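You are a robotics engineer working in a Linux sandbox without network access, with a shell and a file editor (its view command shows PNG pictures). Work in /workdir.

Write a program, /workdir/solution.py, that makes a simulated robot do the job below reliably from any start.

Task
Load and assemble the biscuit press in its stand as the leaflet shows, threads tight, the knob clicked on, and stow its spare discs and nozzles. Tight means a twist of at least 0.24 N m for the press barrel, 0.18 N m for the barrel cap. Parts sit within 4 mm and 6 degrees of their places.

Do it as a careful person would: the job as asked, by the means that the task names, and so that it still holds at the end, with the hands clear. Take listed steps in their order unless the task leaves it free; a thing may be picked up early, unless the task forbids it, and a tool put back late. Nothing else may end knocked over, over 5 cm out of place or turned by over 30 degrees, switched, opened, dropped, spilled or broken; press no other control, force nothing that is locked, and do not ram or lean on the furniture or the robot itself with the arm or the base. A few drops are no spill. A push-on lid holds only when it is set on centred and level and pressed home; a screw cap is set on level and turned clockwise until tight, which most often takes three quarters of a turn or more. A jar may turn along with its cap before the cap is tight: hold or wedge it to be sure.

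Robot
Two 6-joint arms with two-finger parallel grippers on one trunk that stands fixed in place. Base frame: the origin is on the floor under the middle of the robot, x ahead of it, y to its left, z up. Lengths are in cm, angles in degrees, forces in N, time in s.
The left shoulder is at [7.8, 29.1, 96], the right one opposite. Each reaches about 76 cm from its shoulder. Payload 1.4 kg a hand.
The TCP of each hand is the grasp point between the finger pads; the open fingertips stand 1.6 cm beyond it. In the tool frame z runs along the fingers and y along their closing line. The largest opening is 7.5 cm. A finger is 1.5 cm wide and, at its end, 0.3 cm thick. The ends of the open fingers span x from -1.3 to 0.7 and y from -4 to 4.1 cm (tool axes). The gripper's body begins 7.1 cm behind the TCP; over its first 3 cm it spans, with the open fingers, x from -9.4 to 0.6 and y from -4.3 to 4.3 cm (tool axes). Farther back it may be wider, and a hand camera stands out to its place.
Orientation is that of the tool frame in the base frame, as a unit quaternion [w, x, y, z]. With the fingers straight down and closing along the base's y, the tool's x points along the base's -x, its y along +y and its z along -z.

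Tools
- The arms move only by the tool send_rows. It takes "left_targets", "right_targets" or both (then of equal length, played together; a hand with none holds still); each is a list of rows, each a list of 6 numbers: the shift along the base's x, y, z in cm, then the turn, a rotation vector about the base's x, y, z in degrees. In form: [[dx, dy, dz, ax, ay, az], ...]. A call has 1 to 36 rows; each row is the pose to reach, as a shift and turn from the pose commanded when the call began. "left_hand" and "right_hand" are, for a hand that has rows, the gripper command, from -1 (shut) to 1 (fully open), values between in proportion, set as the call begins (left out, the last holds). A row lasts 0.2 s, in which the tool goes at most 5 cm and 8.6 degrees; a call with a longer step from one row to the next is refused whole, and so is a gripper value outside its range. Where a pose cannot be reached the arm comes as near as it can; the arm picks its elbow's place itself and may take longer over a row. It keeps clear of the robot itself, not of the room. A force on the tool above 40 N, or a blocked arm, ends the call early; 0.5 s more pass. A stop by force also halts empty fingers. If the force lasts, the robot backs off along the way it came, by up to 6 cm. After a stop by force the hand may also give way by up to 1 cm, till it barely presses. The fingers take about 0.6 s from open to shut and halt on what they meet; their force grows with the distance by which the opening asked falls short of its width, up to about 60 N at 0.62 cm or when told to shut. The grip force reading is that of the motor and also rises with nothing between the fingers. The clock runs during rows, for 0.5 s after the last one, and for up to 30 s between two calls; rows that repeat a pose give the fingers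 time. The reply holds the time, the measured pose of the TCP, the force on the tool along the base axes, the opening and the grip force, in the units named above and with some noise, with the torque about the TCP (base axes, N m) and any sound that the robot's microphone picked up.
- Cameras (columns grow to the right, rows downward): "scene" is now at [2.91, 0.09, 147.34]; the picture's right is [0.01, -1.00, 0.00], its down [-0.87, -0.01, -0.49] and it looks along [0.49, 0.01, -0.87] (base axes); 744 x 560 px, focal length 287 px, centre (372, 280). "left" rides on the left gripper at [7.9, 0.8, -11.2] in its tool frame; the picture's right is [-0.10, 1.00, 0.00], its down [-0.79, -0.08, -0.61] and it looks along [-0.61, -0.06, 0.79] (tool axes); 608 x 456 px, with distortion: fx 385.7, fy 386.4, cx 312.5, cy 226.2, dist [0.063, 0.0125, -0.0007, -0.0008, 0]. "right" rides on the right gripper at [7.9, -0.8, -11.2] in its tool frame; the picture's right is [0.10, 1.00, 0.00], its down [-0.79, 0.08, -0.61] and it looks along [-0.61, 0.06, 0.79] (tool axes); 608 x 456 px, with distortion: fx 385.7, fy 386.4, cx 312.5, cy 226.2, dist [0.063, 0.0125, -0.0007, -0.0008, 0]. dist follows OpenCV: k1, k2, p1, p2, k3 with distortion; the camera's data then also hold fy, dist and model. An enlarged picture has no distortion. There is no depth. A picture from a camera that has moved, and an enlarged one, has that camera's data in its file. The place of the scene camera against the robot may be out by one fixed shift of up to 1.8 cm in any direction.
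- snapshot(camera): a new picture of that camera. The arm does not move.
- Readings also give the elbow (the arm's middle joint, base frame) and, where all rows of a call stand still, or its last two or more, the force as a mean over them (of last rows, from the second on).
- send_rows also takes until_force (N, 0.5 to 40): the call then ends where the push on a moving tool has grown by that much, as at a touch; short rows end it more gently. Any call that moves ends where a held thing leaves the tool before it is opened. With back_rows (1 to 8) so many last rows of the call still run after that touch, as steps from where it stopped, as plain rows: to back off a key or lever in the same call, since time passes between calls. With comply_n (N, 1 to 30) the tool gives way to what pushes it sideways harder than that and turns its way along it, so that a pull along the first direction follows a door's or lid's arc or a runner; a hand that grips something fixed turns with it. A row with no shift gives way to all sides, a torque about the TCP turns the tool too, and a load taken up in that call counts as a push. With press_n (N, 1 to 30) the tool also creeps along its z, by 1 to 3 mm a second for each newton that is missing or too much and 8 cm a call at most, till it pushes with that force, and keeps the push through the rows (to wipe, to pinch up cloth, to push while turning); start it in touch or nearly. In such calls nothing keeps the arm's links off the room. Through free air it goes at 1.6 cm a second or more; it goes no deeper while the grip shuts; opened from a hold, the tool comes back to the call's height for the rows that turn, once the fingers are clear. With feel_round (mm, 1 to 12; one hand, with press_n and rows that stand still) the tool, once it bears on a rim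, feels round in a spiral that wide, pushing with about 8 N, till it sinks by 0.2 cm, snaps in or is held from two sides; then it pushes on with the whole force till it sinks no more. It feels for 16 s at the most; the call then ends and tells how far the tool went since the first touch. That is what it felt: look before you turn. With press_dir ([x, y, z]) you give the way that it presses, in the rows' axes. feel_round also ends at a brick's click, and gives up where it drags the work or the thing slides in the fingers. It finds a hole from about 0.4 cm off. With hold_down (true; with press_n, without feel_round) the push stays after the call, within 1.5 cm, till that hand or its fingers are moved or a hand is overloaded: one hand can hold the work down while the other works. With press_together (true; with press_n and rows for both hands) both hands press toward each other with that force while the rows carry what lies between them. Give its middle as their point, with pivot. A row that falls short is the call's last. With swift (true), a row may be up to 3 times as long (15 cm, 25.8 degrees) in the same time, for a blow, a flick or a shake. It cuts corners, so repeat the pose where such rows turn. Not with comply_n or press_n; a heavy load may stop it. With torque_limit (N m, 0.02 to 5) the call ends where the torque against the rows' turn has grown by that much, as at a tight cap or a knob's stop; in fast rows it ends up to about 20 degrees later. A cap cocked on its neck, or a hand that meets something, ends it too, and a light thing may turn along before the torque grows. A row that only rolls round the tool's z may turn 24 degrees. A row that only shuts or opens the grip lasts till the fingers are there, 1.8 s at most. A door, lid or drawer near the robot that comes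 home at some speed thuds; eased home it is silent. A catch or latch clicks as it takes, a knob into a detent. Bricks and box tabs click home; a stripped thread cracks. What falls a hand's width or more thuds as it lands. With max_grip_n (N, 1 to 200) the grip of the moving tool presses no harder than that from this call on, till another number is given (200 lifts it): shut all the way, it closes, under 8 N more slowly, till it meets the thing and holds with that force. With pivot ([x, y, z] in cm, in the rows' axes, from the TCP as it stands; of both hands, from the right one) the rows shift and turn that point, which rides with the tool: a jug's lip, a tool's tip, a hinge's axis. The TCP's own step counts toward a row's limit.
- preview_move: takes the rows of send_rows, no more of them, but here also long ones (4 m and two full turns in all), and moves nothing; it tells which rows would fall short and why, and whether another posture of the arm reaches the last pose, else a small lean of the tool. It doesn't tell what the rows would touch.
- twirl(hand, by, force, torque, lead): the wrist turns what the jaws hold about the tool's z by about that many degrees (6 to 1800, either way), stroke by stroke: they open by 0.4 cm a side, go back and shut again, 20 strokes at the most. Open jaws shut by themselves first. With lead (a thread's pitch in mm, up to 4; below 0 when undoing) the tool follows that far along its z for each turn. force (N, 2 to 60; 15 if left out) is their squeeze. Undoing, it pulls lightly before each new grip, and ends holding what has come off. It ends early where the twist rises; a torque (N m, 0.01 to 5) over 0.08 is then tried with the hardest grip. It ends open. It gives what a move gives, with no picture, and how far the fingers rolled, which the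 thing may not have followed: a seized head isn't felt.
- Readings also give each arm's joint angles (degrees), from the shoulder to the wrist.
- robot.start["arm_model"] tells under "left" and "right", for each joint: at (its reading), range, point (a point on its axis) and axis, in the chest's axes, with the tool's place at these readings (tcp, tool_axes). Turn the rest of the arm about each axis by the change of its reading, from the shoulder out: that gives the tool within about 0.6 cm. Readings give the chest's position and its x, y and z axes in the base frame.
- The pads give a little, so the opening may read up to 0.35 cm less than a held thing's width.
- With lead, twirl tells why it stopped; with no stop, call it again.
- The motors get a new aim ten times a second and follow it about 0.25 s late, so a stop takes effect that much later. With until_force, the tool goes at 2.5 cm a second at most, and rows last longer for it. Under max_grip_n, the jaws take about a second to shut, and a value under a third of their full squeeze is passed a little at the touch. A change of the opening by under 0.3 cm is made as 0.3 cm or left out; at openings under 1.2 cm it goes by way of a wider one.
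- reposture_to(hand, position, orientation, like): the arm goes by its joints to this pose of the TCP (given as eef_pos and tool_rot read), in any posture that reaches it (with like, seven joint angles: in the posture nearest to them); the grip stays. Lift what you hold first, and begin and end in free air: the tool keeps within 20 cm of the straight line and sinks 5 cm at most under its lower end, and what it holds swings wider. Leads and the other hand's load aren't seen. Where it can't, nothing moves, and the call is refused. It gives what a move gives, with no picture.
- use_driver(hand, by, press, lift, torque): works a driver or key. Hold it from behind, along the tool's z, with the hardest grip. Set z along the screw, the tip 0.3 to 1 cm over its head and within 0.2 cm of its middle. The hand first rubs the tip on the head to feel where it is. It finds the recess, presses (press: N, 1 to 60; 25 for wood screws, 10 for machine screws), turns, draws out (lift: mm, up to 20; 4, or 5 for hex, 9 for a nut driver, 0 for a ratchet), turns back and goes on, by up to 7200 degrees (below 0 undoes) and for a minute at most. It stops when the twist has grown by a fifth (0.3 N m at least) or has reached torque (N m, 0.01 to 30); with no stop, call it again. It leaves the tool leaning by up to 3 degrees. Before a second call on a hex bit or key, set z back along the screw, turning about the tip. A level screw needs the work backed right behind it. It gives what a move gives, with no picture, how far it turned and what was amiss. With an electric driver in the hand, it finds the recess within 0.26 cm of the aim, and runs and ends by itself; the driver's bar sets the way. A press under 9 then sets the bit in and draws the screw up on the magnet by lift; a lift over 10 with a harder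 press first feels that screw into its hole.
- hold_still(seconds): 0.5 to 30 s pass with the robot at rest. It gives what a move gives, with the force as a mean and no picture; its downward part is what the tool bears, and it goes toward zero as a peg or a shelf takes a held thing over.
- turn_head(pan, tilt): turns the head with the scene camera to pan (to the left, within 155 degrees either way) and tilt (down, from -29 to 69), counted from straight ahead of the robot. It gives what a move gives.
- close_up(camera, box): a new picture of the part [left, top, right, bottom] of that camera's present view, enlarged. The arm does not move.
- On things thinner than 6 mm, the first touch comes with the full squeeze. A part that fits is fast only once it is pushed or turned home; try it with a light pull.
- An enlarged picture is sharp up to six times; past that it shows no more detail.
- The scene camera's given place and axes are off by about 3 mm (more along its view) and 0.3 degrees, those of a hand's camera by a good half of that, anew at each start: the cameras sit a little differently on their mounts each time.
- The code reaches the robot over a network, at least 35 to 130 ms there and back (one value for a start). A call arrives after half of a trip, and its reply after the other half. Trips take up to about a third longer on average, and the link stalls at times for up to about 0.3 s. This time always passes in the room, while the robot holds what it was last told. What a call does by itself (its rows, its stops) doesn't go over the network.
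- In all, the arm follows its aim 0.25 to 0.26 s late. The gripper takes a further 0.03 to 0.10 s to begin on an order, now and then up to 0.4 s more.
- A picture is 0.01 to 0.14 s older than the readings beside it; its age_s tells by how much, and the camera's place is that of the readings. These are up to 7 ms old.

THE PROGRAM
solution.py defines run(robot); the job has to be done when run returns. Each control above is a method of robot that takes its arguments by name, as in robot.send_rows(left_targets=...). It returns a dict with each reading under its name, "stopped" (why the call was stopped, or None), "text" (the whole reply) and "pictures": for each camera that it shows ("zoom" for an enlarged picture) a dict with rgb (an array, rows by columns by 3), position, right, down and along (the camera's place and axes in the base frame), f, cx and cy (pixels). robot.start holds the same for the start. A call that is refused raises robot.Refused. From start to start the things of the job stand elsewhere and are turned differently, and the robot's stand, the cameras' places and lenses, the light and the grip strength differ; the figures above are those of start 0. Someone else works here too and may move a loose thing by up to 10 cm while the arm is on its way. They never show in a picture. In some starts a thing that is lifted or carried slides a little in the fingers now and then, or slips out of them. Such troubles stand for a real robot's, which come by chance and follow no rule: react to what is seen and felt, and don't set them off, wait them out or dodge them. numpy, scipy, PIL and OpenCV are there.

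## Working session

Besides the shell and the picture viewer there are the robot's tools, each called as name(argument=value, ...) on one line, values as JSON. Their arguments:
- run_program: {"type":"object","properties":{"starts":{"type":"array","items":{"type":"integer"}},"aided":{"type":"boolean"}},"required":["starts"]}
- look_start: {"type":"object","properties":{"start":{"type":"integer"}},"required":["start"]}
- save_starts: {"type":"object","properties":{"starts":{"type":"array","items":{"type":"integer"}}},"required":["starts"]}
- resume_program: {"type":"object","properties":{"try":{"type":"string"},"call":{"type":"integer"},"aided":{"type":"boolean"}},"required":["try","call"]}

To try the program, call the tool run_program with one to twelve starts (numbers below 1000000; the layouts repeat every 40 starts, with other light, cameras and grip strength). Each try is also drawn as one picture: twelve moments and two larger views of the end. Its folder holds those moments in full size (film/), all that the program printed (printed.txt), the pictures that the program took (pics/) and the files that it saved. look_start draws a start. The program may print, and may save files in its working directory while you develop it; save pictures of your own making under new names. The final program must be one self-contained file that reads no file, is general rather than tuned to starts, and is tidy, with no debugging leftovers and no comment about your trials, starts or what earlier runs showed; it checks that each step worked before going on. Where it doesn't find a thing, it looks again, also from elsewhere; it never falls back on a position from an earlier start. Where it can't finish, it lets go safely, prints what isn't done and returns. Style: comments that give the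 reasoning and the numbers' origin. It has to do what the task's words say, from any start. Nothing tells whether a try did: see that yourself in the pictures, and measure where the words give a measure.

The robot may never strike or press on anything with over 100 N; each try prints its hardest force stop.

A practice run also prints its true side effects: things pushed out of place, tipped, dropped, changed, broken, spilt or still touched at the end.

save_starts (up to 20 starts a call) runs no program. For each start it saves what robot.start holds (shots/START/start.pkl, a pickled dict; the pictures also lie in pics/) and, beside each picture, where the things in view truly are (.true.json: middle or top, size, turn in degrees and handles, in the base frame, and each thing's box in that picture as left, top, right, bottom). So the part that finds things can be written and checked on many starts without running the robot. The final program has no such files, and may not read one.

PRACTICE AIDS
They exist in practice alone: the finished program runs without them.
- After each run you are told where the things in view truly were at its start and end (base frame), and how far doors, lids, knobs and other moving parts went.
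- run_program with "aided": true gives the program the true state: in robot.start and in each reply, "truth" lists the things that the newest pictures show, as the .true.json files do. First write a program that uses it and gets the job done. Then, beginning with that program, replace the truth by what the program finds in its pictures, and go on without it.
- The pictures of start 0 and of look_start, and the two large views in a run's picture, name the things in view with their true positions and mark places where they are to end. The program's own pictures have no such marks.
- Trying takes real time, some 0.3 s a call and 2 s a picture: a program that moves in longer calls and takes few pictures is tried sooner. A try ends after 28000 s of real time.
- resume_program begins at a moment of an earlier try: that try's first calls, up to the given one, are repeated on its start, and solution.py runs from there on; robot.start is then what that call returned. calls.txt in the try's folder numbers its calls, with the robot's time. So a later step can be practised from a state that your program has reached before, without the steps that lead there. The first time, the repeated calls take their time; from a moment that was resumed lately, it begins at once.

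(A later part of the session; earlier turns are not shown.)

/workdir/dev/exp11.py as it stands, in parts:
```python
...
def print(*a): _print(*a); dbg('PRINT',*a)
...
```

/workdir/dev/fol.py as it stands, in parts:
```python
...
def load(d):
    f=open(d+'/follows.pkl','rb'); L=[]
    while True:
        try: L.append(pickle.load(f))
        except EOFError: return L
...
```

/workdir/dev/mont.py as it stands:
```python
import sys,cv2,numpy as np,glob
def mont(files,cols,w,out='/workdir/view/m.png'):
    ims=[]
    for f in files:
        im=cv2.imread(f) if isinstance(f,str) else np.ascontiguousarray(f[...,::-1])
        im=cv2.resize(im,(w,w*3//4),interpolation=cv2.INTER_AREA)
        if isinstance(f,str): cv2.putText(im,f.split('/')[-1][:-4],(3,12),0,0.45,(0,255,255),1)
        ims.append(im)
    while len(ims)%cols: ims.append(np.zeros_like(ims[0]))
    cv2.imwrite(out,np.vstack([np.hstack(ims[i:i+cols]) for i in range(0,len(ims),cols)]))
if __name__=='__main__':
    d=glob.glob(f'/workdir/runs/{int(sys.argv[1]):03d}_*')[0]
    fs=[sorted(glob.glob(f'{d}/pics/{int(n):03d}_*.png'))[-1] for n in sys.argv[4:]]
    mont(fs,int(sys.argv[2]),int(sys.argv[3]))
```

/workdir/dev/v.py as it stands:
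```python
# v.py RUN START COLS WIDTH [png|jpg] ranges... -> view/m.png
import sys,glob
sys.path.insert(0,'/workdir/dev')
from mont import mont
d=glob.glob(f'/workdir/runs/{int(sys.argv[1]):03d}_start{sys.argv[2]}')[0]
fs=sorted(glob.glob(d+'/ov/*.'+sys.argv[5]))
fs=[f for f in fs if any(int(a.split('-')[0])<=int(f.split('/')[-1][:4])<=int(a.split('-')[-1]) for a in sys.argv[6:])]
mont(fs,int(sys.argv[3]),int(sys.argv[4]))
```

```bash
cd /workdir; cat src/h_world.py; cat dev/log.sh; cat dev/dbg.py dev/exp11.py
```

```text
class World:
    """What is known of the room, and the looks and free moves that keep it up to date."""

    def __init__(self, robot):
        self.link, self.parts = Link(robot), make_parts()
        self.arms = [Arm(self.link, name) for name in ("left", "right")]
        self.room, self.stand, self.hues = Room(self.parts), self.parts["stand"], {}

    def picture(self, camera, box=None):
        if box is None:
            shot = self.link.call("snapshot", camera=camera)["pictures"][camera]
        else:
            shot = self.link.call("close_up", camera=camera, box=[float(edge) for edge in box])["pictures"]["zoom"]
        picture = Picture(shot, self.hues.get(camera))
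        self.hues.setdefault(camera, picture.table_hue)
        return picture

    # -- the head camera --

    def enlarged(self, centre, half):
        """The head camera's close-up of the table within half (cm, along x and y) of a point."""
        view = self.overview
        corners = view.pixel([(centre[0] + i * half[0], centre[1] + j * half[1], self.room.table) for i in (-1, 1) for j in (-1, 1)])
        size = np.minimum(max(np.ptp(corners, axis=0) / (4, 3)) * np.array([4, 3]), view.size)
        low = np.clip((corners.min(0) + corners.max(0) - size) / 2, 0, view.size - size)
        return self.picture("scene", [*low, *(low + size)])

    def tiles(self):
        """Close-ups of all that the arms can reach: 15 to 75 cm ahead and some 50 cm to either side."""
        return [self.enlarged((x, y), (21, 31)) for x in (33, 58) for y in (-20, 26)]

    def accept(self, part, fits, needed=FOUND):
        """Takes a part's pose from the best of some fits and returns that fit, if it is good enough."""
        best = max(fits, key=lambda fit: merit(fit, part), default=None)
        if best is None or merit(best, part) < needed:
            part.pose = None
            return None
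        part.pose = best.pose
        if part.name == "drying block":
            self.spot_discs(best.picture)
        if part.name == "dough" and part.carrier:
            part.carrier.pose = part.pose @ inv(part.laid_out)
        return best

    def spot(self, pictures, part, others=()):
        """Searches pictures for a part: as it was laid out or, once it has been handled, however it may lie."""
        bodies = self.room.bodies(part) + list(others)
        if part.laid_out is not None:
            return self.accept(part, [fit for picture in pictures for fit in search(picture, part, self.room, bodies)])
        part.carrier = None
        if self.accept(part, [fit for picture in pictures for fit in search_fallen(picture, part, self.room, bodies)]):
            part.leads.append(part.middle)

    def spot_discs(self, picture):
        """The discs start on the drying block: one flat on its pedestal, two on edge in its slots."""
        rack = self.parts["drying block"]
        places = [pose((*PEDESTAL, 2.2))] + [on_edge(*slot, 1.2) for slot in BLOCK_SLOTS]
        discs = [part for part in self.parts.values() if part.carrier is rack]

        def fits(turn):
            turned_rack = Body(rack.solids, rack.pose @ upright((0, 0, 0), turn))
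            return turned_rack.pose, [max((Fit(picture, Body(disc.solids, turned_rack.pose @ place), lying(0.4, 2, 2), [turned_rack])
                                           .slide(0.8).refine() for place in places), key=lambda f: f.score) for disc in discs]

        rack.pose, found = max(fits(0), fits(180), key=lambda option: sum(fit.score for fit in option[1]))
        for disc, fit in zip(discs, found):
            disc.pose = fit.pose if fit.score > TRACKED else None

    def missing(self):
        """The things to search for. The saucer and the discs are found by way of the dough and the drying block."""
        rack = self.parts["drying block"]
        return [part for part in self.parts.values()
                if part.pose is None and part.name != "saucer" and not (part.carrier is rack and rack.pose is None)]

    def spot_missing(self, pictures, others=()):
        for part in self.missing():
            self.spot(pictures, part, others)

    def survey(self):
        """Finds the table and the parts with the head camera, the arms swung out of its way; then calibrates the arms."""
        room = self.room
        for arm in self.arms:
            arm.reset_aim()
            arm.follow(np.linspace(arm.joints, PARKED, 4)[1:])
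        self.link.call("turn_head", pan=0, tilt=58)
        self.overview, room.table = self.picture("scene"), USUAL_TABLE
        chart_table(room, self.overview, [])
        tiles = self.tiles()
        fit = self.spot(tiles, self.stand)
        if not fit:
            raise Failure("the stand is not in sight")
        fit = Fit(fit.picture, self.stand, spread(3, (0.2, 0.2, 3)), []).refine()
        self.stand.pose, room.table = upright(fit.pose[:3, 3], heading(fit.pose[:3, 0])), fit.pose[2, 3]
        self.spot_missing(tiles)
        chart_table(room, self.overview, room.bodies())
        for arm in self.arms:
            self.calibrate(arm)

    def look_round(self):
        """Checks with the head camera where the loose things are, and searches for those that are gone."""
        for arm in self.arms:
            self.park(arm)
        tiles = self.tiles()
        for part in self.room.bodies():
            if part.pose is None or part.seat is not None or part.name == "saucer" or part.carrier is self.parts["drying block"]:
                continue
            if part.laid_out is None:       # it may lie any way, which takes a close look to tell
                part.leads, part.pose, part.ghost = part.leads + [part.middle], None, Body(part.solids, part.pose)
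            elif part.pose[0, 3] > PLATE_EDGE + 7:      # the plate hides what is nearer
                others = self.room.bodies(part)
                self.accept(part, [Fit(tile, part, lying(0.7, 5), neighbours(tile, part, others)).slide(1.0).refine() for tile in tiles])
            elif part.not_at and norm(part.middle - part.not_at[-1]) < 1:
                part.pose = None
        self.spot_missing(tiles)
        if self.stand.pose is None:
            raise Failure("the stand is not in sight")
        self.move_with_stand()

    def seek(self, part):
        """Follows the leads to a fallen part with a hand's camera. Two more looks, from two sides, have to bear out
        a find; unless they do so clearly, the other leads are followed too and the best find counts."""
        if not part.leads:
            return
        best, found = GLIMPSED * 0.7, None
        while part.leads and best < FOUND:
            place = part.leads.pop(0)
            arm = min(self.arms, key=lambda arm: norm(arm.base - place))
            for picture in self.views(arm, place, 28, 2):
                picture.pose, bodies = arm.tool() @ arm.mount, [body for body in self.in_view(arm) if body is not part]
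                if self.accept(part, list(search_fallen(picture, part, self.room, bodies, place)), GLIMPSED):
                    looks = (self.sight(arm, look, part, spread(0.4, 4), 1.0) for look in self.views(arm, part.middle, 22, 3))
                    merits = [merit(fit, part) for fit in islice(filter(None, looks), 2)]
                    if len(merits) == 2 and np.mean(merits) > best:
                        best, found = np.mean(merits), come_to_rest(part, part.pose, self.room.table)
                        break
                    part.not_at.append(part.middle)
            part.pose = found
        if found is not None:
            part.leads, part.ghost = [], None

    def find_missing(self):
        """Searches with the hands' cameras: where a lead points, then all over, first where the head camera can't see."""
        places = ((19, 4), (19, 20), (19, 36), (36, 2), (36, 18), (36, 36), (56, 6), (56, 26))
        for (x, y), arm in product(places, self.arms):
            for part in self.parts.values():
                self.seek(part)
            if not self.missing():
                return
            for picture in self.views(arm, np.array([x, -arm.side * y, self.room.table]), 32, 1):
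                picture.pose = arm.tool() @ arm.mount
                self.spot_missing([picture], self.in_view(arm)[-1:])
        for part in self.missing():
            if part.period != 360:      # perhaps it has fallen over
                part.laid_out = None

    # -- free moves --

    def balls(self, arm):
        hand = hand_balls(arm.opening)
        return np.vstack([hand, load_balls(arm.load, arm.hold)]) if arm.load else hand

    def go(self, arm, q):
        if np.isnan(q).any():
            raise Failure(f"the {arm.name} arm cannot reach that far")
        for rise in (0, 3, 3):      # a hand that is hemmed in first rises out of that
            if rise:
                arm.line(drawn_up(arm.tool(), rise), 0.8)
            path = self.room.route(arm, q, self.balls(arm), self.room.bodies())
            if path:
                return arm.follow(path)
        raise Failure(f"there is no clear way for the {arm.name} arm")

    def park(self, arm):
        if arm not in self.room.busy and np.abs(arm.joints - PARKED).max() > 3:
            self.go(arm, PARKED)

    def bring(self, arm, T):
        """Takes a hand to T, the other arm out of the way first."""
        self.park(self.arms[arm is self.arms[0]])
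        if norm(step_between(arm.tool(), T)) > 0.1:
            self.go(arm, arm.solve(T))

    # -- the hand cameras --

    def in_view(self, arm):
        """All that a hand's camera may see, its own fingers and their load included."""
        if arm.load:
            arm.load.pose = arm.tool() @ arm.hold
        hand = Body(finger_solids(arm.opening), arm.tool(), held=True)
        return self.room.bodies() + [hand] + [arm.load] * bool(arm.load)

    def sight(self, arm, picture, part, covariance, reach):
        """Fits a part that stands in the room, and corrects both its pose and the arm's errors by that.
        Returns the fit, or None if the part is not seen there."""
        expected = arm.camera()
        picture.pose = expected[0]
        fit = track(picture, part, covariance, neighbours(picture, part, self.in_view(arm)), reach, expected[1])
        if fit.score < TRACKED or fit.seen < min(2 * part.radius, 8):
            return None
        arm.learn(expected, fit.camera, fit.camera_covariance)
        picture.pose = arm.tool() @ arm.mount
        part.pose = picture.pose @ inv(fit.camera) @ fit.pose
        return fit

    def sight_stand(self, arm, picture, shift=0.1, reach=1.0):
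        found = self.sight(arm, picture, self.stand, spread((shift, shift, 0.01), (0.01, 0.01, 4 * shift)), reach)
        self.move_with_stand()
        return found is not None

    def sight_work(self, arm, part):
        """Takes a look at the stand or, where that is out of view, at a part that sits in it."""
        picture = self.picture(arm.name)
        if not self.sight_stand(arm, picture):
            before = part.pose
            self.sight(arm, picture, part, spread((0.1, 0.1, 0.3), 0.3), 0.6)
            self.stand.pose = pose((part.pose - before)[:3, 3]) @ self.stand.pose
            self.move_with_stand()

    def move_with_stand(self):
        self.stand.pose = upright((*self.stand.pose[:2, 3], self.room.table), heading(self.stand.pose[:3, 0]))
        for part in self.parts.values():
            if part.seat is not None:
                part.pose = self.stand.pose @ part.seat

    def sight_load(self, arm, picture):
        """Measures how the load sits in the hand. It can slide and pivot between the pads, but hardly across them."""
        picture.pose, axes = arm.tool() @ arm.mount, block_diag(*[arm.tool()[:3, :3]] * 2)
        firm, slid = (axes @ doubt @ axes.T for doubt in (spread((0.15, 0.1, 0.1), (0.7, 1.5, 0.7)), spread((0.6, 0.2, 0.6), (2, 6, 2))))
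        part, others = arm.load, neighbours(picture, arm.load, self.in_view(arm))
        shape = Body(squashed_dough(arm.hold[1, :3], arm.opening + 0.08), part.pose, True) if part.name == "dough" else part
        fit = track(picture, shape, firm, others, 1.2, if_moved=slid)
        if fit.score > TRACKED:
            arm.hold, part.pose = inv(arm.tool()) @ fit.pose, fit.pose
        return fit.score > TRACKED

    def sight_fingers(self, arm, picture):
        """The camera sits some 2 mm from its given place on the hand; the fingers in its picture show how."""
        picture.pose = arm.mount
        fit = Fit(picture, Body(finger_solids(arm.opening), pose()), EXACT, [], arm.mount_doubt).slide(0.6).refine()
        if fit.score > FOUND:
            arm.mount, arm.mount_doubt = fit.camera, fit.camera_covariance + spread(0.02, 0.02)

    def views(self, arm, point, distance, count):
        """Takes the hand's camera to so many viewpoints in turn, each from another side, and yields their pictures of a point."""
        R = (about(2, np.arange(0, 360, 15))[:, None] @ about(1, np.array([-30, -15, 0, 15, 30])) @ DOWN).reshape(-1, 3, 3)
        sights = arm.mount[:3, 3] + distance * unit(np.array([-0.45, 0, 0.9]))      # between the fingers, ahead of their tips
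        tools = pose(point - R @ sights, R)
        steep = angle_from_down(R @ unit(sights - arm.mount[:3, 3]))
        costs = self.room.cost(arm, tools, hand_balls(FULL_OPENING), self.room.bodies(), 5) * 3 + ((steep - 25) / 20) ** 2
        costs += np.clip(25 - self.room.open_view(arm, tools, point), 0, None) ** 2 / 40
        for _ in range(count if np.isfinite(costs.min()) else 0):
            best = tools[costs.argmin()]
            costs += [4 * np.exp(-(norm(step_between(best, T)[3:]) / 50) ** 2) for T in tools]
            self.bring(arm, best)
            if not arm.load and arm.opening < FULL_OPENING - 1:
                arm.set_fingers(FULL_OPENING)
            yield self.picture(arm.name)

    def look_out(self, arm, tool, seat, part=None):
        """A pose near tool from which the hand's camera sees the stand around a seat, and the top of a part in it."""
        marks = [apply(self.stand.pose, ring_points(3.4, BOARD + 0.7, 12, seat[:2, 3]))]
        if part:
            marks.append(apply(part.pose, part.corners[part.corners[:, 2] > part.height - 0.05][::2]))
        riders = [(b.solids, inv(arm.tool() @ arm.mount) @ b.pose) for b in self.in_view(arm) if b.held]
        back = unit(tool[:3, 0] * (1, 1, 0))
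        shifts = np.array([a * back + b * np.cross(Z, back) for a in (0, -2, -4, 3, 6, 9, 12, 16) for b in (0, -3.5, 3.5)])
        tools = pose(shifts) @ tool
        costs = 0.02 * norm(shifts, axis=1) + 0.02 * self.room.cost(arm, tools, self.balls(arm), self.room.bodies())
        for k in np.flatnonzero(np.isfinite(costs)):
            view = inv(tools[k] @ arm.mount)
            placed = riders + [(b.solids, view @ b.pose) for b in self.room.bodies() if b.name != "barrel"]
            for points in (apply(view, mark) for mark in marks):
                framed = (np.abs(points[:, :2]) < points[:, 2:] * (0.72, 0.52)).all(1)
                costs[k] -= min((framed & (cast(placed, unit(points))[0] > norm(points, axis=1) - 0.4)).mean(), 0.45)
        return tools[costs.argmin()]

    def calibrate(self, arm):
        """Looks at the stand from two postures, which shows most of what an arm's joint readings miss."""
        seen = 0
        for picture in self.views(arm, self.stand.middle, 30, 6):
            self.sight_fingers(arm, picture)
            seen += self.sight_stand(arm, picture, 0.02, 1.5 if seen else 6)
            if seen == 2:
                return
        if not seen:
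            raise Failure(f"the {arm.name} hand's camera does not find the stand")
#!/bin/bash
# log.sh RUN [from to] : brief or full dbg log
f=$(ls -d /workdir/runs/$(printf %03d $1)_*${S:+start$S} | head -1)/dbg.txt
if [ -z "$2" ]; then grep -v -e '   bear' -e 'follow at' -e '  sight' -e '  settle' -e '  fingers' -e ' J want' -e '^  File' -e '^    ' -e SAVED $f | sed 's/np.float64//g' | cut -c1-220
else awk -F'[][]' -v a=$2 -v b=$3 '($2>=a&&$2<=b)' $f | sed 's/np.float64//g; s/  */ /g' | cut -c1-200; fi

# ---- development wrappers ----
import pickle,time,os,traceback,sys,glob
exec(open('/workdir/dev/draw.py').read())
np.set_printoptions(precision=2,suppress=True,linewidth=200)
LOGF=open('dbg.txt','w'); CALLS=[0]; W=[None]; FITS=[]; TIMES={}; T0=time.time()
_print=print
def dbg(*a): _print(f'[{CALLS[0]}]',*a,file=LOGF,flush=True)
_call=Link.call
def call(self,control,**k):
    t0=time.time(); r=_call(self,control,**k); TIMES[control]=TIMES.get(control,np.zeros(2))+(1,time.time()-t0)
    if control!='preview_move': CALLS[0]+=1
    if r.get('stopped') or 'sound' in r.get('text','').lower() or 'hear' in r.get('text','').lower(): dbg('TEXT',control,r.get('stopped'),[l for l in r['text'].split('\n') if not l.startswith(('left_','right_','chest','head','t:'))])
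    return r
Link.call=call
def wrapfit(name):
    f=getattr(World,name)
    def g(self,arm,picture,*a,**k):
        del FITS[:]; n=0; r=f(self,arm,picture,*a,**k)
        ft=(TRK[0] if name!='sight_fingers' else FITS[-1]) if FITS else None
        if ft is not None:
            dbg(' ',name,getattr(ft.body,'name','dough' if name=='sight_load' else '?'),bool(r),f'sc {ft.score:.2f} '+'/'.join(f'{x.score:.2f}' for x in FITS)+f' col {ft.colour_share(0):.2f} seen {ft.seen:.0f} cam',ft.state[:6],'body',ft.state[6:])
            if name!='sight_fingers':
                cv2.imwrite(f'ov/{CALLS[0]:04d}.png',np.asarray(picture.shot['rgb'])[...,::-1])
                pickle.dump(dict(shot={k:v for k,v in picture.shot.items() if k!='rgb'},hue=self.hues[arm.name],start=ft.start,prior=ft.prior,state=ft.state,score=ft.score,truth=self.link.reading.get('truth'),stand=self.stand.pose,result=(bool(r),ft.body.pose),name=getattr(ft.body,'name','dough'),held=ft.body.held,opening=arm.opening,
                    others=[(getattr(b,'name','hand'),b.pose,b.held) for b in ft.others]),open(f"ov/{CALLS[0]:04d}_{len(picture.__dict__.get('dbgfits',[]))}.pkl",'wb'))
            picture.__dict__.setdefault('dbgfits',[]).append(ft)
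            cv2.imwrite(f'ov/{CALLS[0]:04d}_{arm.name[0]}.jpg',overlay(picture.dbgfits,1.5,crop=False)[...,::-1])
        del FITS[:]
        return r
    setattr(World,name,g)
os.makedirs('ov',exist_ok=True)
_refine=Fit.refine
def refine(self):
    _refine(self); FITS.append(self); del FITS[:-40]; return self
Fit.refine=refine
TRK=[None]; _track=track
def track(*a,**k):
    TRK[0]=_track(*a,**k); return TRK[0]
wrapfit('sight'); wrapfit('sight_fingers'); wrapfit('sight_load')
VERB=[False]; JV=[False]; FOL=open('follows.pkl','wb')
_follow=Arm.follow
def follow(self,path,*a,**k):
    q0=self.joints; d0=self.drag.copy(); r=_follow(self,path,*a,**k)
    pickle.dump(dict(c=CALLS[0],arm=self.name,q0=q0,path=np.array(path),q=self.joints,drag=d0,F=self.read('contact_force'),load=self.load.name if self.load else None),FOL); FOL.flush()
    if VERB[0]: dbg('   follow at',(self.tool()@self.hold)[:3,3] if self.load else apply(self.tool(),TIP),'miss',step_between(self.tool(),self.tool(path[-1])),'F',self.read('contact_force'))
    if JV[0]: dbg('   J want',path[-1]-q0,'miss',path[-1]-self.joints,'drag',self.drag[0],self.drag[1])
    return r
Arm.follow=follow
_settle=Arm.settle
def settle(self,T,point=TIP,*a,**k):
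    c=CALLS[0]; _settle(self,T,point,*a,**k); dbg('  settle',CALLS[0]-c,'calls, miss',apply(T,point)-apply(self.tool(),point),step_between(self.tool(),T)[3:])
Arm.settle=settle
_sf=Arm.set_fingers
def sf(self,o,*a,**k):
    _sf(self,o,*a,**k); dbg('  fingers',o,'->',self.opening,self.read('finger_force'))
Arm.set_fingers=sf
def save(w,tag):
    st=dict(calls=CALLS[0],hues=w.hues,room={k:v for k,v in w.room.__dict__.items() if k not in('parts','busy')},overview=(w.overview.shot,w.overview.table_hue),
        parts={n:{k:(v.name if k=='carrier' and v else v) for k,v in p.__dict__.items() if k in('pose','seat','held','carrier','laid_out','done','not_at','leads')} for n,p in w.parts.items()},
        arms=[{k:(v.name if k=='load' and v else v) for k,v in a.__dict__.items() if k!='link'} for a in w.arms],
        extra={k:v for k,v in w.__dict__.items() if isinstance(v,(int,float,set,bool,np.ndarray))})
    pickle.dump(st,open(f'state_{CALLS[0]}.pkl','wb')); dbg('SAVED',tag)
def restore(cls,robot,path):
    st=pickle.load(open(path,'rb'))
    pics=robot.start.get('pictures',{})
    for n in('left','right'): pics.setdefault(n,st['overview'][0])
    robot.start['pictures']=pics
    for k,v in (('chest position',[0.02,-0.02,96.0]),): robot.start.setdefault(k,v)
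    w=cls(robot); w.hues=st['hues']; w.room.__dict__.update(st['room']); w.overview=Picture(*st['overview']); CALLS[0]=st['calls']; w.__dict__.update(st['extra'])
    for n,d in st['parts'].items(): w.parts[n].__dict__.update(d); w.parts[n].carrier=w.parts.get(d.get('carrier'))
    for a,d in zip(w.arms,st['arms']):
        a.__dict__.update(d); a.load=w.parts[d['load']] if d['load'] else None
    return w

def begin(cls,robot):
    if robot.start['t']>0:
        path=open('/workdir/dev/resume.txt').read().strip(); return restore(cls,robot,glob.glob('/workdir/runs/'+path)[0])
    w=cls(robot); w.survey(); dbg({n:(p.middle.round(1).tolist() if p.pose is not None else None) for n,p in w.parts.items()}); save(w,'survey'); return w
def tr(r,names):
    return ' '.join(f"{t['name'][-6:]}{t['centre']}y{t['yaw']:.0f}t{t['tilt']}" for t in r.get('truth',[]) if any(n in t['name'] for n in names))
def wraplog(cls,name,verb=False,show=lambda r:r):
    f=getattr(cls,name)
    def g(self,*a,**k):
        old=VERB[0]; VERB[0]=verb or old; t=time.process_time()
        try: r=f(self,*a,**k)
        finally: VERB[0]=old
        dbg(name,show(r),f'{time.process_time()-t:.1f}s'); return r
    setattr(cls,name,g)
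wraplog(Handler,'lower',True); wraplog(Job,'stroke'); wraplog(Job,'turning_range',show=lambda r:(r[0].name,angle(r[1][:3,2],-Z),r[2]))
wraplog(Job,'take',show=lambda r:(r[0].arm.name,round(r[0].cost,1),'tilt',angle((r[0].target@r[0].grip)[:3,2],-Z).round()))
_bd=Arm.bear_down
def bd(self,path,force,**k):
    r=_bd(self,path,force,**k); dbg('   bear',force,'z',self.tool()[2,3].round(2),'lag',(path[-1]-self.joints)[5].round(2),'F',self.read('contact_force'),'M',self.read('moment')); return r
Arm.bear_down=bd
def print(*a): _print(*a); dbg('PRINT',*a)
wraplog(World,'look_round',show=lambda r:{n[:6]:(p.middle.round().astype(int).tolist() if p.pose is not None else None) for n,p in W[0].parts.items() if p.seat is None}); wraplog(World,'find_missing',show=lambda r:[p.name for p in W[0].missing()]); wraplog(Job,'push_knob')
_co=Job.carry_out
def co(self,step):
    _co(self,step)
    dbg('DONE',step.name,f"t={self.link.reading['t']:.0f}",tr(self.link.reading,[step.name.split()[-1]])); save(self,step.name)
Job.carry_out=co
_ss=Job.sight_seated
def ss(self,arm,picture,part):
    e=part.pose; del FITS[:]; r=_ss(self,arm,picture,part)
    if part.name in('dough','red disc'): cv2.imwrite(f'ov/{CALLS[0]:04d}.png',np.asarray(picture.shot['rgb'])[...,::-1])
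    dbg('seated?',part.name,None if r is None else ((apply(r,Z*part.grip)-apply(e,Z*part.grip)),angle(e[:3,2],r[:3,2]).round(1)),np.array([f.score for f in FITS]) if FITS else ''); return r
Job.sight_seated=ss
_ga=Handler.gauge
def ga(self,arm):
    r=_ga(self,arm); dbg('gauge',arm.load.name,r[1],f'sc {TRK[0].score:.2f} load',(inv(self.stand.pose)@arm.load.pose)[:3,3],tr(self.link.reading,[arm.load.name.split()[-1]]+['end ring']*(arm.load.name=='barrel'))); return r
Handler.gauge=ga
wraplog(Arm,'support')
_sk=World.seek
def sk(self,part):
    if not part.leads: return
    L=np.array(part.leads); t=time.process_time(); _sk(self,part)
    dbg('SEEK',part.name,L.round().tolist(),'->',None if part.pose is None else (part.middle.round(1).tolist(),'tilt',round(part.tilt),'hd',round(heading(part.pose[:3,2]))),f'{time.process_time()-t:.0f}s',tr(self.link.reading,[part.name.split()[-1]])); save(self,'seek')
World.seek=sk
_sfa=search_fallen
def search_fallen(picture,part,room,bodies,place=None):
    t=time.process_time(); fits=list(_sfa(picture,part,room,bodies,place)); best=sorted(fits,key=lambda f:-merit(f,part))[:3]
    dbg('  fallen',part.name,f'{time.process_time()-t:.0f}s',[(round(merit(f,part),2),round(f.score,2),apply(f.pose,Z*part.height/2).round(1).tolist(),round(angle(f.pose[:3,2],Z))) for f in best])
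    k=f'ov/{CALLS[0]:04d}_f{len(glob.glob(f"ov/{CALLS[0]:04d}_f*.pk"))}'
    pickle.dump(dict(shot=picture.shot,hue=picture.table_hue,pose=picture.pose,part=part.name,place=place,truth=W[0].link.reading.get('truth'),room={k:v for k,v in room.__dict__.items() if k not in('parts','busy')},
        poses={n:p.pose for n,p in room.parts.items()},hand=[(b.solids[0].material,b.pose) for b in bodies if b.held],opening=[a.opening for a in W[0].arms]),open(k+'.pk','wb')) if not picture.shot['f']>500 or best else 0
    if best: cv2.imwrite(k+'.jpg',overlay(best[:1],1.5,crop=False)[...,::-1])
    return fits
_run=run; _Job=Job
def run(robot):
    global Job
    def make(robot):
        w=W[0]=begin(_Job,robot); w.survey=lambda:None; return w
    Job=make
    try: _run(robot)
    except Exception: dbg(traceback.format_exc())
    dbg('TIMES',{k:v.round().tolist() for k,v in TIMES.items()},'cpu',round(time.process_time()),'wall',round(time.time()-T0))
    if W[0]:
        try:
            r=W[0].link.call('snapshot',camera='scene'); cv2.imwrite('end.png',np.asarray(W[0].enlarged(W[0].stand.middle+(4,0,0),(12,16)).shot['rgb'])[...,::-1])
        except Exception: pass
```

```bash
cd /workdir; S=33 dev/log.sh 56 | head -40; S=33 dev/log.sh 56 128 156
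```

```text
[19] {'stand': [35.7, 2.9, 75.3], 'drying block': [36.3, -17.4, 74.8], 'saucer': [22.3, 14.6, 74.0], 'ring': [19.9, 35.2, 74.2], 'cap': [39.9, 19.3, 74.2], 'barrel': [42.1, 40.0, 76.1], 'dough': [22.3, 14.6, 76.3], 'plun
[21] find_missing [] 0.0s
[32] take ('left', (2.0), 'tilt', (23.0)) 0.3s
[45] lower 0.20636737937978467 0.0s
[46] gauge ring True sc 0.59 load [-5.82 -0.02  2.38] d ring[35.9, 8.3, 76.1]y40t1
[49] seated? ring (array([-0.02,  0.03,  0.13]), (0.7)) 
[49] DONE ring t=100 d ring[35.9, 8.3, 76.0]y40t0
[51] find_missing [] 0.0s
[63] take ('right', (0.0), 'tilt', (0.0)) 0.3s
[71] lower -0.15610003724458466 0.0s
[72] gauge red disc True sc 0.71 load [-6.06  0.23  3.98] n disc[36.0, 8.6, 77.0]y-50t1 n disc[40.0, -20.9, 76.4]y-85t93 n disc[35.6, -21.3, 76.4]y-85t93
[82] seated? red disc (array([-0.2 ,  0.19,  0.61]), (21.2)) [0.27]
[85] seated? red disc (array([-0.24,  0.17,  0.55]), (21.0)) [0.26]
[87] seated? red disc (array([-0.34,  0.29,  0.79]), (20.8)) [0.43]
[87] PRINT At the red disc: the red disc is not seen in its place.
[94]   fallen red disc 2s [((0.85), (0.85), [34.9, 9.1, 75.9], 46), ((0.78), (0.78), [34.5, 8.8, 77.0], 24), ((0.75), (0.75), [33.7, 8.7, 78.2], 38)]
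[94]   fallen red disc 2s [((0.88), (0.88), [34.9, 9.1, 75.9], 45), ((0.83), (0.85), [34.9, 9.2, 75.9], 46), ((0.77), (0.77), [33.7, 8.7, 78.1], 39)]
[94]   fallen red disc 2s [((0.34), (0.7), [33.9, 8.7, 78.3], 60), ((0.31), (0.81), [34.6, 8.9, 76.6], 18), ((0.29), (0.79), [34.8, 9.2, 75.9], 44)]
[94]   fallen red disc 3s [((0.82), (0.82), [34.5, 8.8, 77.0], 25), ((0.79), (0.81), [34.8, 9.2, 75.9], 42), ((0.77), (0.77), [34.0, 8.7, 77.9], 58)]
[94] look_round {'stand': [36, 3, 75], 'drying': [36, -17, 75], 'saucer': [22, 15, 74], 'cap': [40, 19, 74], 'barrel': [42, 40, 76], 'dough': [22, 15, 76], 'plunge': [37, 27, 78], 'knob': [56, 31, 75], 'red di': [35, 9, 
[97] seated? red disc (array([-0.08,  0.25,  0.54]), (21.0)) [0.26]
[99] seated? red disc (array([-0.34,  0.29,  0.79]), (20.8)) [0.4]
[100] seated? ring (array([-0.12,  0.  ,  0.24]), (1.9)) 
[102] find_missing [] 0.0s
[118] seated? red disc (array([ 0.09, -0.07,  0.11]), (0.1)) [0.35]
[118] DONE red disc t=226 n disc[36.0, 8.0, 75.8]y-33t0 n disc[40.0, -20.9, 76.4]y-85t93 n disc[35.6, -21.3, 76.4]y-85t93
[120] find_missing [] 0.0s
[128] PRINT At the barrel: the barrel is not where it was.
[135] look_round {'stand': [36, 3, 75], 'drying': [36, -17, 75], 'saucer': [22, 15, 74], 'cap': [40, 19, 74], 'barrel': [44, 32, 76], 'dough': [22, 15, 76], 'plunge': [37, 27, 78], 'knob': [56, 31, 75], 'blue d': [34, -2
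[137] find_missing [] 0.0s
[152] PRINT At the barrel: the left hand does not get where it should.
[163] look_round {'stand': [36, 3, 75], 'drying': [36, -17, 75], 'saucer': [22, 15, 74], 'cap': [40, 19, 74], 'barrel': [45, 32, 76], 'dough': [22, 15, 76], 'plunge': [37, 27, 78], 'knob': [56, 31, 75], 'blue d': [34, -2
[165] find_missing [] 0.0s
[187] lower 0.8630687602334035 0.0s
[200] take ('left', (0.0), 'tilt', (0.0)) 3.6s
[206] gauge barrel True sc 0.34 load [-5.7   0.1   4.75] d ring[36.0, 8.0, 76.0]y40t0 barrel[36.1, 8.0, 82.9]y-39t0 el cap[41.0, 18.9, 73.7]y-179t0
[213] lower 1.1130529258175983 0.0s
[215] gauge barrel True sc 0.32 load [-5.85  0.07  4.18] d ring[36.0, 8.0, 76.0]y40t0 barrel[36.1, 8.1, 82.3]y-39t1 el cap[41.0, 18.9, 73.7]y-179t0
[219] lower 1.2069946611417919 0.0s
[222] gauge barrel True sc 0.29 load [-5.83  0.1   4.19] d ring[36.0, 8.0, 76.0]y40t0 barrel[36.1, 8.1, 82.3]y-39t0 el cap[41.0, 18.9, 73.7]y-179t0
[128] sight barrel False sc 0.07 0.07/0.03 col 0.36 seen 72 cam [-0.01 -0.04 -0.08 -0. 0.02 0.02] body [ 0.38 0.47 0. -0.03 -0.01 -6.17]
[128] PRINT At the barrel: the barrel is not where it was.
[135] look_round {'stand': [36, 3, 75], 'drying': [36, -17, 75], 'saucer': [22, 15, 74], 'cap': [40, 19, 74], 'barrel': [44, 32, 76], 'dough': [22, 15, 76], 'plunge': [37, 27, 78], 'knob': [56, 31, 75
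[137] find_missing [] 0.0s
[138] fingers 6.4 -> 6.38 0.2
[140] sight barrel True sc 0.56 0.56/0.56 col 0.86 seen 41 cam [-0.12 -0. 0.66 -0.08 -0.25 0.02] body [ 0.46 0.23 -0.03 0.4 0.2 0.95]
[142] settle 2 calls, miss [-0.05 0.11 -0.02] [-0.24 0.83 -0.27]
[144] sight barrel True sc 0.38 0.38/0.39 col 0.60 seen 34 cam [ 0.1 -0.02 0.03 -0.45 -0.36 -0.14] body [-0.18 -0. -0.01 0.33 0.2 3.32]
[152] PRINT At the barrel: the left hand does not get where it should.
```

```bash
cd /workdir; cat src/e_arm.py
```

```text
# ---------------------------------------------------------------------------
# Arms. Moves are planned in joint angles, because the joints' friction and the
# errors of their readings both belong to single joints.
# ---------------------------------------------------------------------------

# Link lengths and joint ranges as robot.start["arm_model"] gives them.
UPPER_ARM, FOREARM, WRIST, HAND = 26.4, np.array([24.5, 0, 6]), 7.4, np.array([4.4, 0, 16.63])
LOWEST = np.array([-148, -88, 2, -88, 2, -118.0])
HIGHEST = np.array([173, 118, 175, 88, 178, 118.0])
DOWN = np.diag([-1.0, 1, -1])
PARKED = np.array([-45, 0, 95, 80, 90, 0.0])    # swung outward, clear of the head camera's view of the table
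# Friction makes each joint stop this many degrees short of its aim, moving up and moving down.
DRAG = np.array([[0.35, 1.55, 0.75, 1.2, 1.05, 0.85], [0.35, 1.75, 1.45, 1.15, 1.05, 0.85]])
STIFFNESS = np.array([1.4, 1.4, 1.4, 0.42, 0.175, 0.175])       # N m for each degree that a joint trails its aim
FULL_OPENING = 7.5
TIP = np.array([0, 0, 1.6])     # midway between the fingertips' ends, in the tool frame
TIP_CORNERS = TIP + np.outer((-0.69, 0.69), X)


class Failure(Exception):
    """A step did not work out."""


class Stopped(Failure):
    """The robot ended a move early."""


class Link:
    """The robot, with its latest readings at hand."""

    def __init__(self, robot):
        self.robot, self.reading = robot, dict(robot.start)

    def call(self, control, **arguments):
        try:
            reply = getattr(self.robot, control)(**arguments)
        except self.robot.Refused as refusal:
            raise Failure(f"the robot refused a call: {refusal}") from refusal
        self.reading.update(reply)
        return reply


class Arm:
    def __init__(self, link, name):
        self.link, self.name, self.side = link, name, 1 if name == "right" else -1
        self.base = np.array(link.reading["chest position"]) + (6, -30 * self.side, 0)
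        self.aim, self.drag = self.joints, DRAG.copy()
        shot, q = link.reading["pictures"][name], self.read("tool_rot")
        self.mount = inv(pose(self.read("eef_pos"), Rotation.from_quat(np.roll(q, -1)).as_matrix())) @ camera_pose(shot)
        self.mount_doubt = spread(0.16, 0.15)
        # What the readings miss: an offset for each joint, a shift of the whole arm against the
        # head camera, and a small remainder that holds only near the posture of the last picture.
        self.error = np.zeros(15)
        self.doubt = np.diag(np.r_[[2.5] * 6, [1.0] * 3, [0.15] * 3, [0.3] * 3] ** 2)
        self.looked_from = self.joints
        self.load, self.hold = None, None       # the part in the hand, and its pose in the tool frame
        self.taken_from, self.held_width = None, 0.0

    def read(self, key):
        return np.array(self.link.reading[f"{self.name}_{key}"], float)

    @property
    def joints(self):
        return np.delete(self.read("joint angles"), 2)

    @property
    def opening(self):
        return float(self.read("opening"))

    @property
    def touches(self):
        """Whether the hand bears on something. In free air the upward force reads within 1.2 N of zero."""
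        return self.read("contact_force")[2] > 1.6

    @property
    def has_lost_load(self):
        return self.load is not None and (self.opening < self.held_width / 2 or self.read("finger_force") < 1)

    def support(self):
        """The upward force on the hand, as a mean over a short rest."""
        self.play([self.aim] * 4)
        return self.read("mean force")[2]

    def chain(self, q):
        """Elbow, wrist and tool pose for joint angles (or an array of them), taken at face value."""
        q0, q1, q2, q3, q4, q5 = np.moveaxis(q, -1, 0)
        turret = about(2, self.side * q0)
        elbow = self.base + turret @ (2 * X) + turret @ about(1, q1) @ (UPPER_ARM * Z)
        wrist = elbow + turret @ about(1, q1 + q2 - 90) @ FOREARM
        pitch = turret @ about(1, q1 + q2 + q3 - 180)
        R = pitch @ about(0, self.side * (90 - q4)) @ about(2, -self.side * q5) @ DOWN
        return elbow, wrist, pose(wrist - pitch @ (WRIST * Z) + R @ HAND, R)

    def tool(self, q=None, error=None):
        """Where the tool truly is at these readings."""
        q, error = self.joints if q is None else q, self.error if error is None else error
        return nudged(self.chain(q + error[:6])[2], np.r_[error[6:9], 0, 0, 0] + error[9:])

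    def solve(self, T):
        """The readings at which the tool truly is at T (NaN out of reach); undoes tool()."""
        T = nudged(T, -np.r_[self.error[6:9], 0, 0, 0] - self.error[9:])
        x, y, z = np.moveaxis(T[..., :3, 3] - T[..., :3, :3] @ HAND - self.base, -1, 0)
        azimuth = np.degrees(np.arctan2(y, x))
        M = about(2, -azimuth) @ T[..., :3, :3] @ DOWN
        pitch, roll = np.arctan2(M[..., 0, 2], M[..., 2, 2]), np.arctan2(M[..., 1, 0], M[..., 1, 1])
        out, up = np.hypot(x, y) - 2 + WRIST * np.sin(pitch), z + WRIST * np.cos(pitch)
        span, forearm = np.hypot(out, up), norm(FOREARM)
        with np.errstate(invalid="ignore"):
            q1 = np.arctan2(out, up) - np.arccos((UPPER_ARM ** 2 + span ** 2 - forearm ** 2) / (2 * UPPER_ARM * span))
            q2 = np.arccos((span ** 2 - UPPER_ARM ** 2 - forearm ** 2) / (2 * UPPER_ARM * forearm))
        q2 = q2 + np.arctan2(FOREARM[2], FOREARM[0])
        q4 = np.pi / 2 + self.side * np.arcsin(np.clip(M[..., 1, 2], -1, 1))
        q = [self.side * np.radians(azimuth), q1, q2, pitch + np.pi - q1 - q2, q4, -self.side * roll]
        return np.degrees(np.stack(q, -1)) - self.error[:6]

    # -- learning the errors from pictures --

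    def camera(self):
        """The hand camera's pose, its covariance, and how the pose depends on the errors."""
        kept = np.exp(-norm((self.joints - self.looked_from) / (40, 40, 40, 60, 60, 120)))
        fade = np.r_[np.ones(9), np.full(6, kept)]
        self.error, self.doubt = self.error * fade, self.doubt * np.outer(fade, fade)
        self.doubt[9:, 9:] += spread(0.15, 0.3) * (1 - kept ** 2) + spread(0.02, 0.04)
        self.looked_from = self.joints
        T = self.tool() @ self.mount
        H = np.array([step_between(T, self.tool(error=self.error + 0.01 * e) @ self.mount) for e in np.eye(15)]).T * 100
        return T, H @ self.doubt @ H.T, H

    def learn(self, expected, found, found_covariance):
        T, covariance, H = expected
        gain = self.doubt @ H.T @ np.linalg.inv(covariance)
        self.error = self.error + gain @ step_between(T, found)
        self.doubt = self.doubt - gain @ (covariance - found_covariance) @ gain.T

    # -- moving --

    def play(self, aims, opening=None, **options):
        """Sends joint aims as rows, with more rows between them where a step would be too long."""
        if opening is not None:
            options[f"{self.name}_hand"] = float(np.clip(2 * opening / FULL_OPENING - 1, -1, 1))
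        # A row may be 5 cm and 8.6 degrees long. A load is carried at half that speed, so it doesn't fly far if it slips.
        rows, last, longest = [], self.aim, (2.3, 6) if self.load else (4.5, 8)
        for aim in aims:
            tenths = self.chain(np.linspace(last, aim, 11))[2]
            steps = np.array([step_between(a, b) for a, b in zip(tenths, tenths[1:])]) * 10
            count = int(max(norm(steps[:, :3], axis=1).max() / longest[0], norm(steps[:, 3:], axis=1).max() / longest[1])) + 1
            rows += list(np.linspace(last, aim, count + 1)[1:])
            last = aim
        for first in range(0, len(rows), 36):
            start, batch = self.chain(self.aim)[2], np.array(rows[first:first + 36])
            targets = [step_between(start, T).tolist() for T in self.chain(batch)[2]]
            reply = self.link.call("send_rows", **{f"{self.name}_targets": targets}, **options)
            self.aim = batch[-1]
            if reply["stopped"]:
                self.reset_aim()
                raise Stopped(f"the {self.name} arm was stopped: {reply['stopped']}")
        return reply

    def reset_aim(self):
        """Rows count from the commanded pose, which gets uncertain by a stop or a row that falls short; this commands a known one."""
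        self.aim = self.joints
        T = self.chain(self.aim)[2]
        with suppress(Failure):
            self.link.call("reposture_to", hand=self.name, position=T[:3, 3].tolist(), like=self.read("joint angles").tolist(),
                           orientation=np.roll(Rotation.from_matrix(T[:3, :3]).as_quat(), 1).tolist())

    def lead(self, direction):
        """How far ahead of the joints the aim has to be for them to move that way."""
        return np.where(direction > 0, self.drag[0], self.drag[1]) * np.sign(direction)

    def rest(self, q):
        """The aim in the middle of the friction's dead band, where the joints stick firmly at q."""
        return q + (self.drag[0] - self.drag[1]) / 2

    def strain(self, q, force):
        """How far the aim has to lie beyond the joint angles q for the TCP to push with a force."""
        levers = np.degrees(self.chain(q + 0.01 * np.eye(6))[2][:, :3, 3] - self.chain(q)[2][:3, 3])       # in metres
        return levers @ force / STIFFNESS

    def hardest_push(self, q):
        """The downward force at which the aim leads the TCP by 13 cm; not much later the arm counts as blocked."""
        return 13 * 20 / norm((self.chain(q + self.strain(q, -20 * Z))[2] - self.chain(q)[2])[:3, 3])

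    def bear_down(self, path, force, **options):
        """Takes the joints from the first point of a path through the others, pushing straight down, and keeps the push."""
        aims = [q + self.lead(np.sign(q - before)) + self.strain(q, -force * Z) for before, q in zip(path, path[1:])]
        return self.play(aims + aims[-1:] * 2, **options)

    def follow(self, path, **options):
        """Takes the joints through a path, each led by its drag in the direction that it moves.
        What the joints miss at its end corrects the drag for the next move, unless something holds them up."""
        aims, at, way = [], self.joints, np.zeros(6)
        for q in path:
            moving = np.abs(q - at) > 0.06
            way = np.where(moving, np.sign(q - at), way)
            lead = np.where(way == 0, self.rest(np.zeros(6)), self.lead(way))
            if not aims:
                aims.append(at + lead)
            at = np.where(moving, q, at)
            aims.append(at + lead)
        reply = self.play(aims + [aims[-1]] * 2 + [self.rest(at)], **options)
        if self.has_lost_load:
            raise Failure(f"the {self.load.name} has slipped out of the fingers")
        if not self.touches:
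            short = np.clip((at - self.joints) * way, -0.4, 0.4)
            self.drag = np.clip(self.drag + 0.6 * short * np.array([way > 0, way < 0]), 0.4 * DRAG, 1.3 * DRAG + 0.3)
        return reply

    def line(self, T, pitch=1.5, **options):
        """Takes the tool straight to T, by pitch (cm) a row."""
        start = self.tool()
        step = step_between(start, T)
        count = int(max(norm(step[:3]) / pitch, norm(step[3:]) / 5)) + 1
        path = self.solve(np.array([nudged(start, step * (k + 1) / count) for k in range(count)]))
        if np.isnan(path).any():
            raise Failure(f"the {self.name} arm cannot reach that far")
        return self.follow(path, **options)

    def by_wrist(self, q, point, goal):
        """q with the wrist's joints changed so that a point of the tool comes over goal, at much the same height."""
        def place(joints):
            return apply(self.tool(joints), point) * (1, 1, 0.6)
        J = np.array([place(q + e) - place(q) for e in np.eye(6)[3:]]).T
        miss = np.r_[goal[:2] - place(q)[:2], 0]
        return q + np.r_[0, 0, 0, np.linalg.solve(J.T @ J + np.diag([0.002, 0.002, 0.02]), J.T @ miss)]

    def settle(self, T, point=TIP, tolerance=(0.06, 0.12)):
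        """Creeps up on T until a point of the tool is within tolerance, sideways and in height. The big joints
        move in jerks of a millimetre or two, so the last bit is left to the wrist."""
        goal = apply(T, point)
        for _ in range(7):
            miss = goal - apply(self.tool(), point)
            if norm(miss[:2]) > 0.3 or abs(miss[2]) > tolerance[1] or norm(step_between(self.tool(), T)[3:]) > 1.2:
                self.line(T)
            elif norm(miss[:2]) > tolerance[0]:
                self.follow([self.by_wrist(self.joints, point, goal)])
            else:
                return
        if norm(goal - apply(self.tool(), point)) > 0.8:
            self.reset_aim()
            raise Failure(f"the {self.name} hand does not get where it should")

    def set_fingers(self, opening, force=200):
        self.play([self.aim] * (7 if opening == 0 or force < 8 else 3), opening, max_grip_n=force)
```

```bash
cd /workdir; d=$(ls -d runs/056_*start33); python3 - <<EOF
import pickle,numpy as np
np.set_printoptions(precision=2,suppress=True,linewidth=200)
f=open('$d/follows.pkl','rb')
while True:
    try: r=pickle.load(f)
    except EOFError: break
    if 139<=r['c']<=156: print(r['c'],r['arm'],r['q'],r['path'][-1]-r['q'],r['F'])
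EOF
python3 dev/v.py 56 33 2 700 jpg 140-144; grep -n "" $d/calls.txt | sed -n 143,146p | cut -c1-300
```

```text
139 left [ 19.9  40.  103.4  25.6 128.8 -36.7] [ 0.04 -0.26 -0.33 -0.19  0.49  0.01] [-1.4 -0.8 -0.2]
141 left [ 19.6  46.1 101.2  22.  129.7 -35.9] [-0.28 -0.09 -0.16 -0.08 -0.04 -0.52] [-0.3 -0.8  0.6]
142 left [ 19.6  46.1 101.2  21.3 130.3 -35.9] [ 0.    0.    0.    0.27  0.06 -0.04] [-0.2 -0.2 -0.6]
143 left [ 19.5  49.1 101.1  18.7 130.  -36.5] [-0.18  0.72  0.01 -0.67 -0.34  0.08] [-3.  -1.7  3.9]
145 left [ 19.5  51.2  96.7  23.4 131.3 -32.7] [-0.56  0.71  0.15 -0.02 -0.4   0.04] [-0.8 -1.   2.6]
146 left [ 19.5  51.2  96.6  23.5 131.3 -32.7] [-0.56  0.71  0.25 -0.12 -0.4   0.04] [-2.  -1.9  2.9]
147 left [ 19.5  51.2  96.7  23.4 131.3 -32.8] [-0.56  0.71  0.15 -0.02 -0.4   0.14] [-2.6 -2.3  4.6]
148 left [ 19.5  51.2  96.7  23.4 131.3 -32.8] [-0.56  0.71  0.15 -0.02 -0.4   0.14] [-1.3 -1.2  3.2]
149 left [ 19.5  51.2  96.7  23.4 131.3 -32.8] [-0.56  0.71  0.15 -0.02 -0.4   0.14] [-1.5 -1.   3.5]
150 left [ 19.5  51.2  96.7  23.4 131.3 -32.7] [-0.56  0.71  0.15 -0.02 -0.4   0.04] [-1.8 -1.9  3.9]
151 left [ 19.5  51.2  96.7  23.4 131.3 -32.8] [-0.56  0.71  0.15 -0.02 -0.4   0.14] [-1.8 -1.2  4.3]
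154 left [ 19.6  48.5  96.4  26.7 131.3 -32.8] [ 0.   -0.23  0.19 -0.26  0.    0.  ] [ 0.9 -0.2 -0.2]
155 left [ 19.6  45.9  96.2  29.7 131.3 -32.8] [ 0.   -0.15 -0.24  0.19  0.    0.  ] [-0.7  0.6  0.3]
156 left [ 19.6  43.3  95.5  33.  131.3 -32.8] [ 0.    0.02 -0.05  0.04  0.   -0.  ] [ 0.1 -0.1  1.2]
143:143 272.6 s send_rows
144:144 272.6 s snapshot
145:145 274.3 s send_rows
146:146 275.9 s send_rows
```

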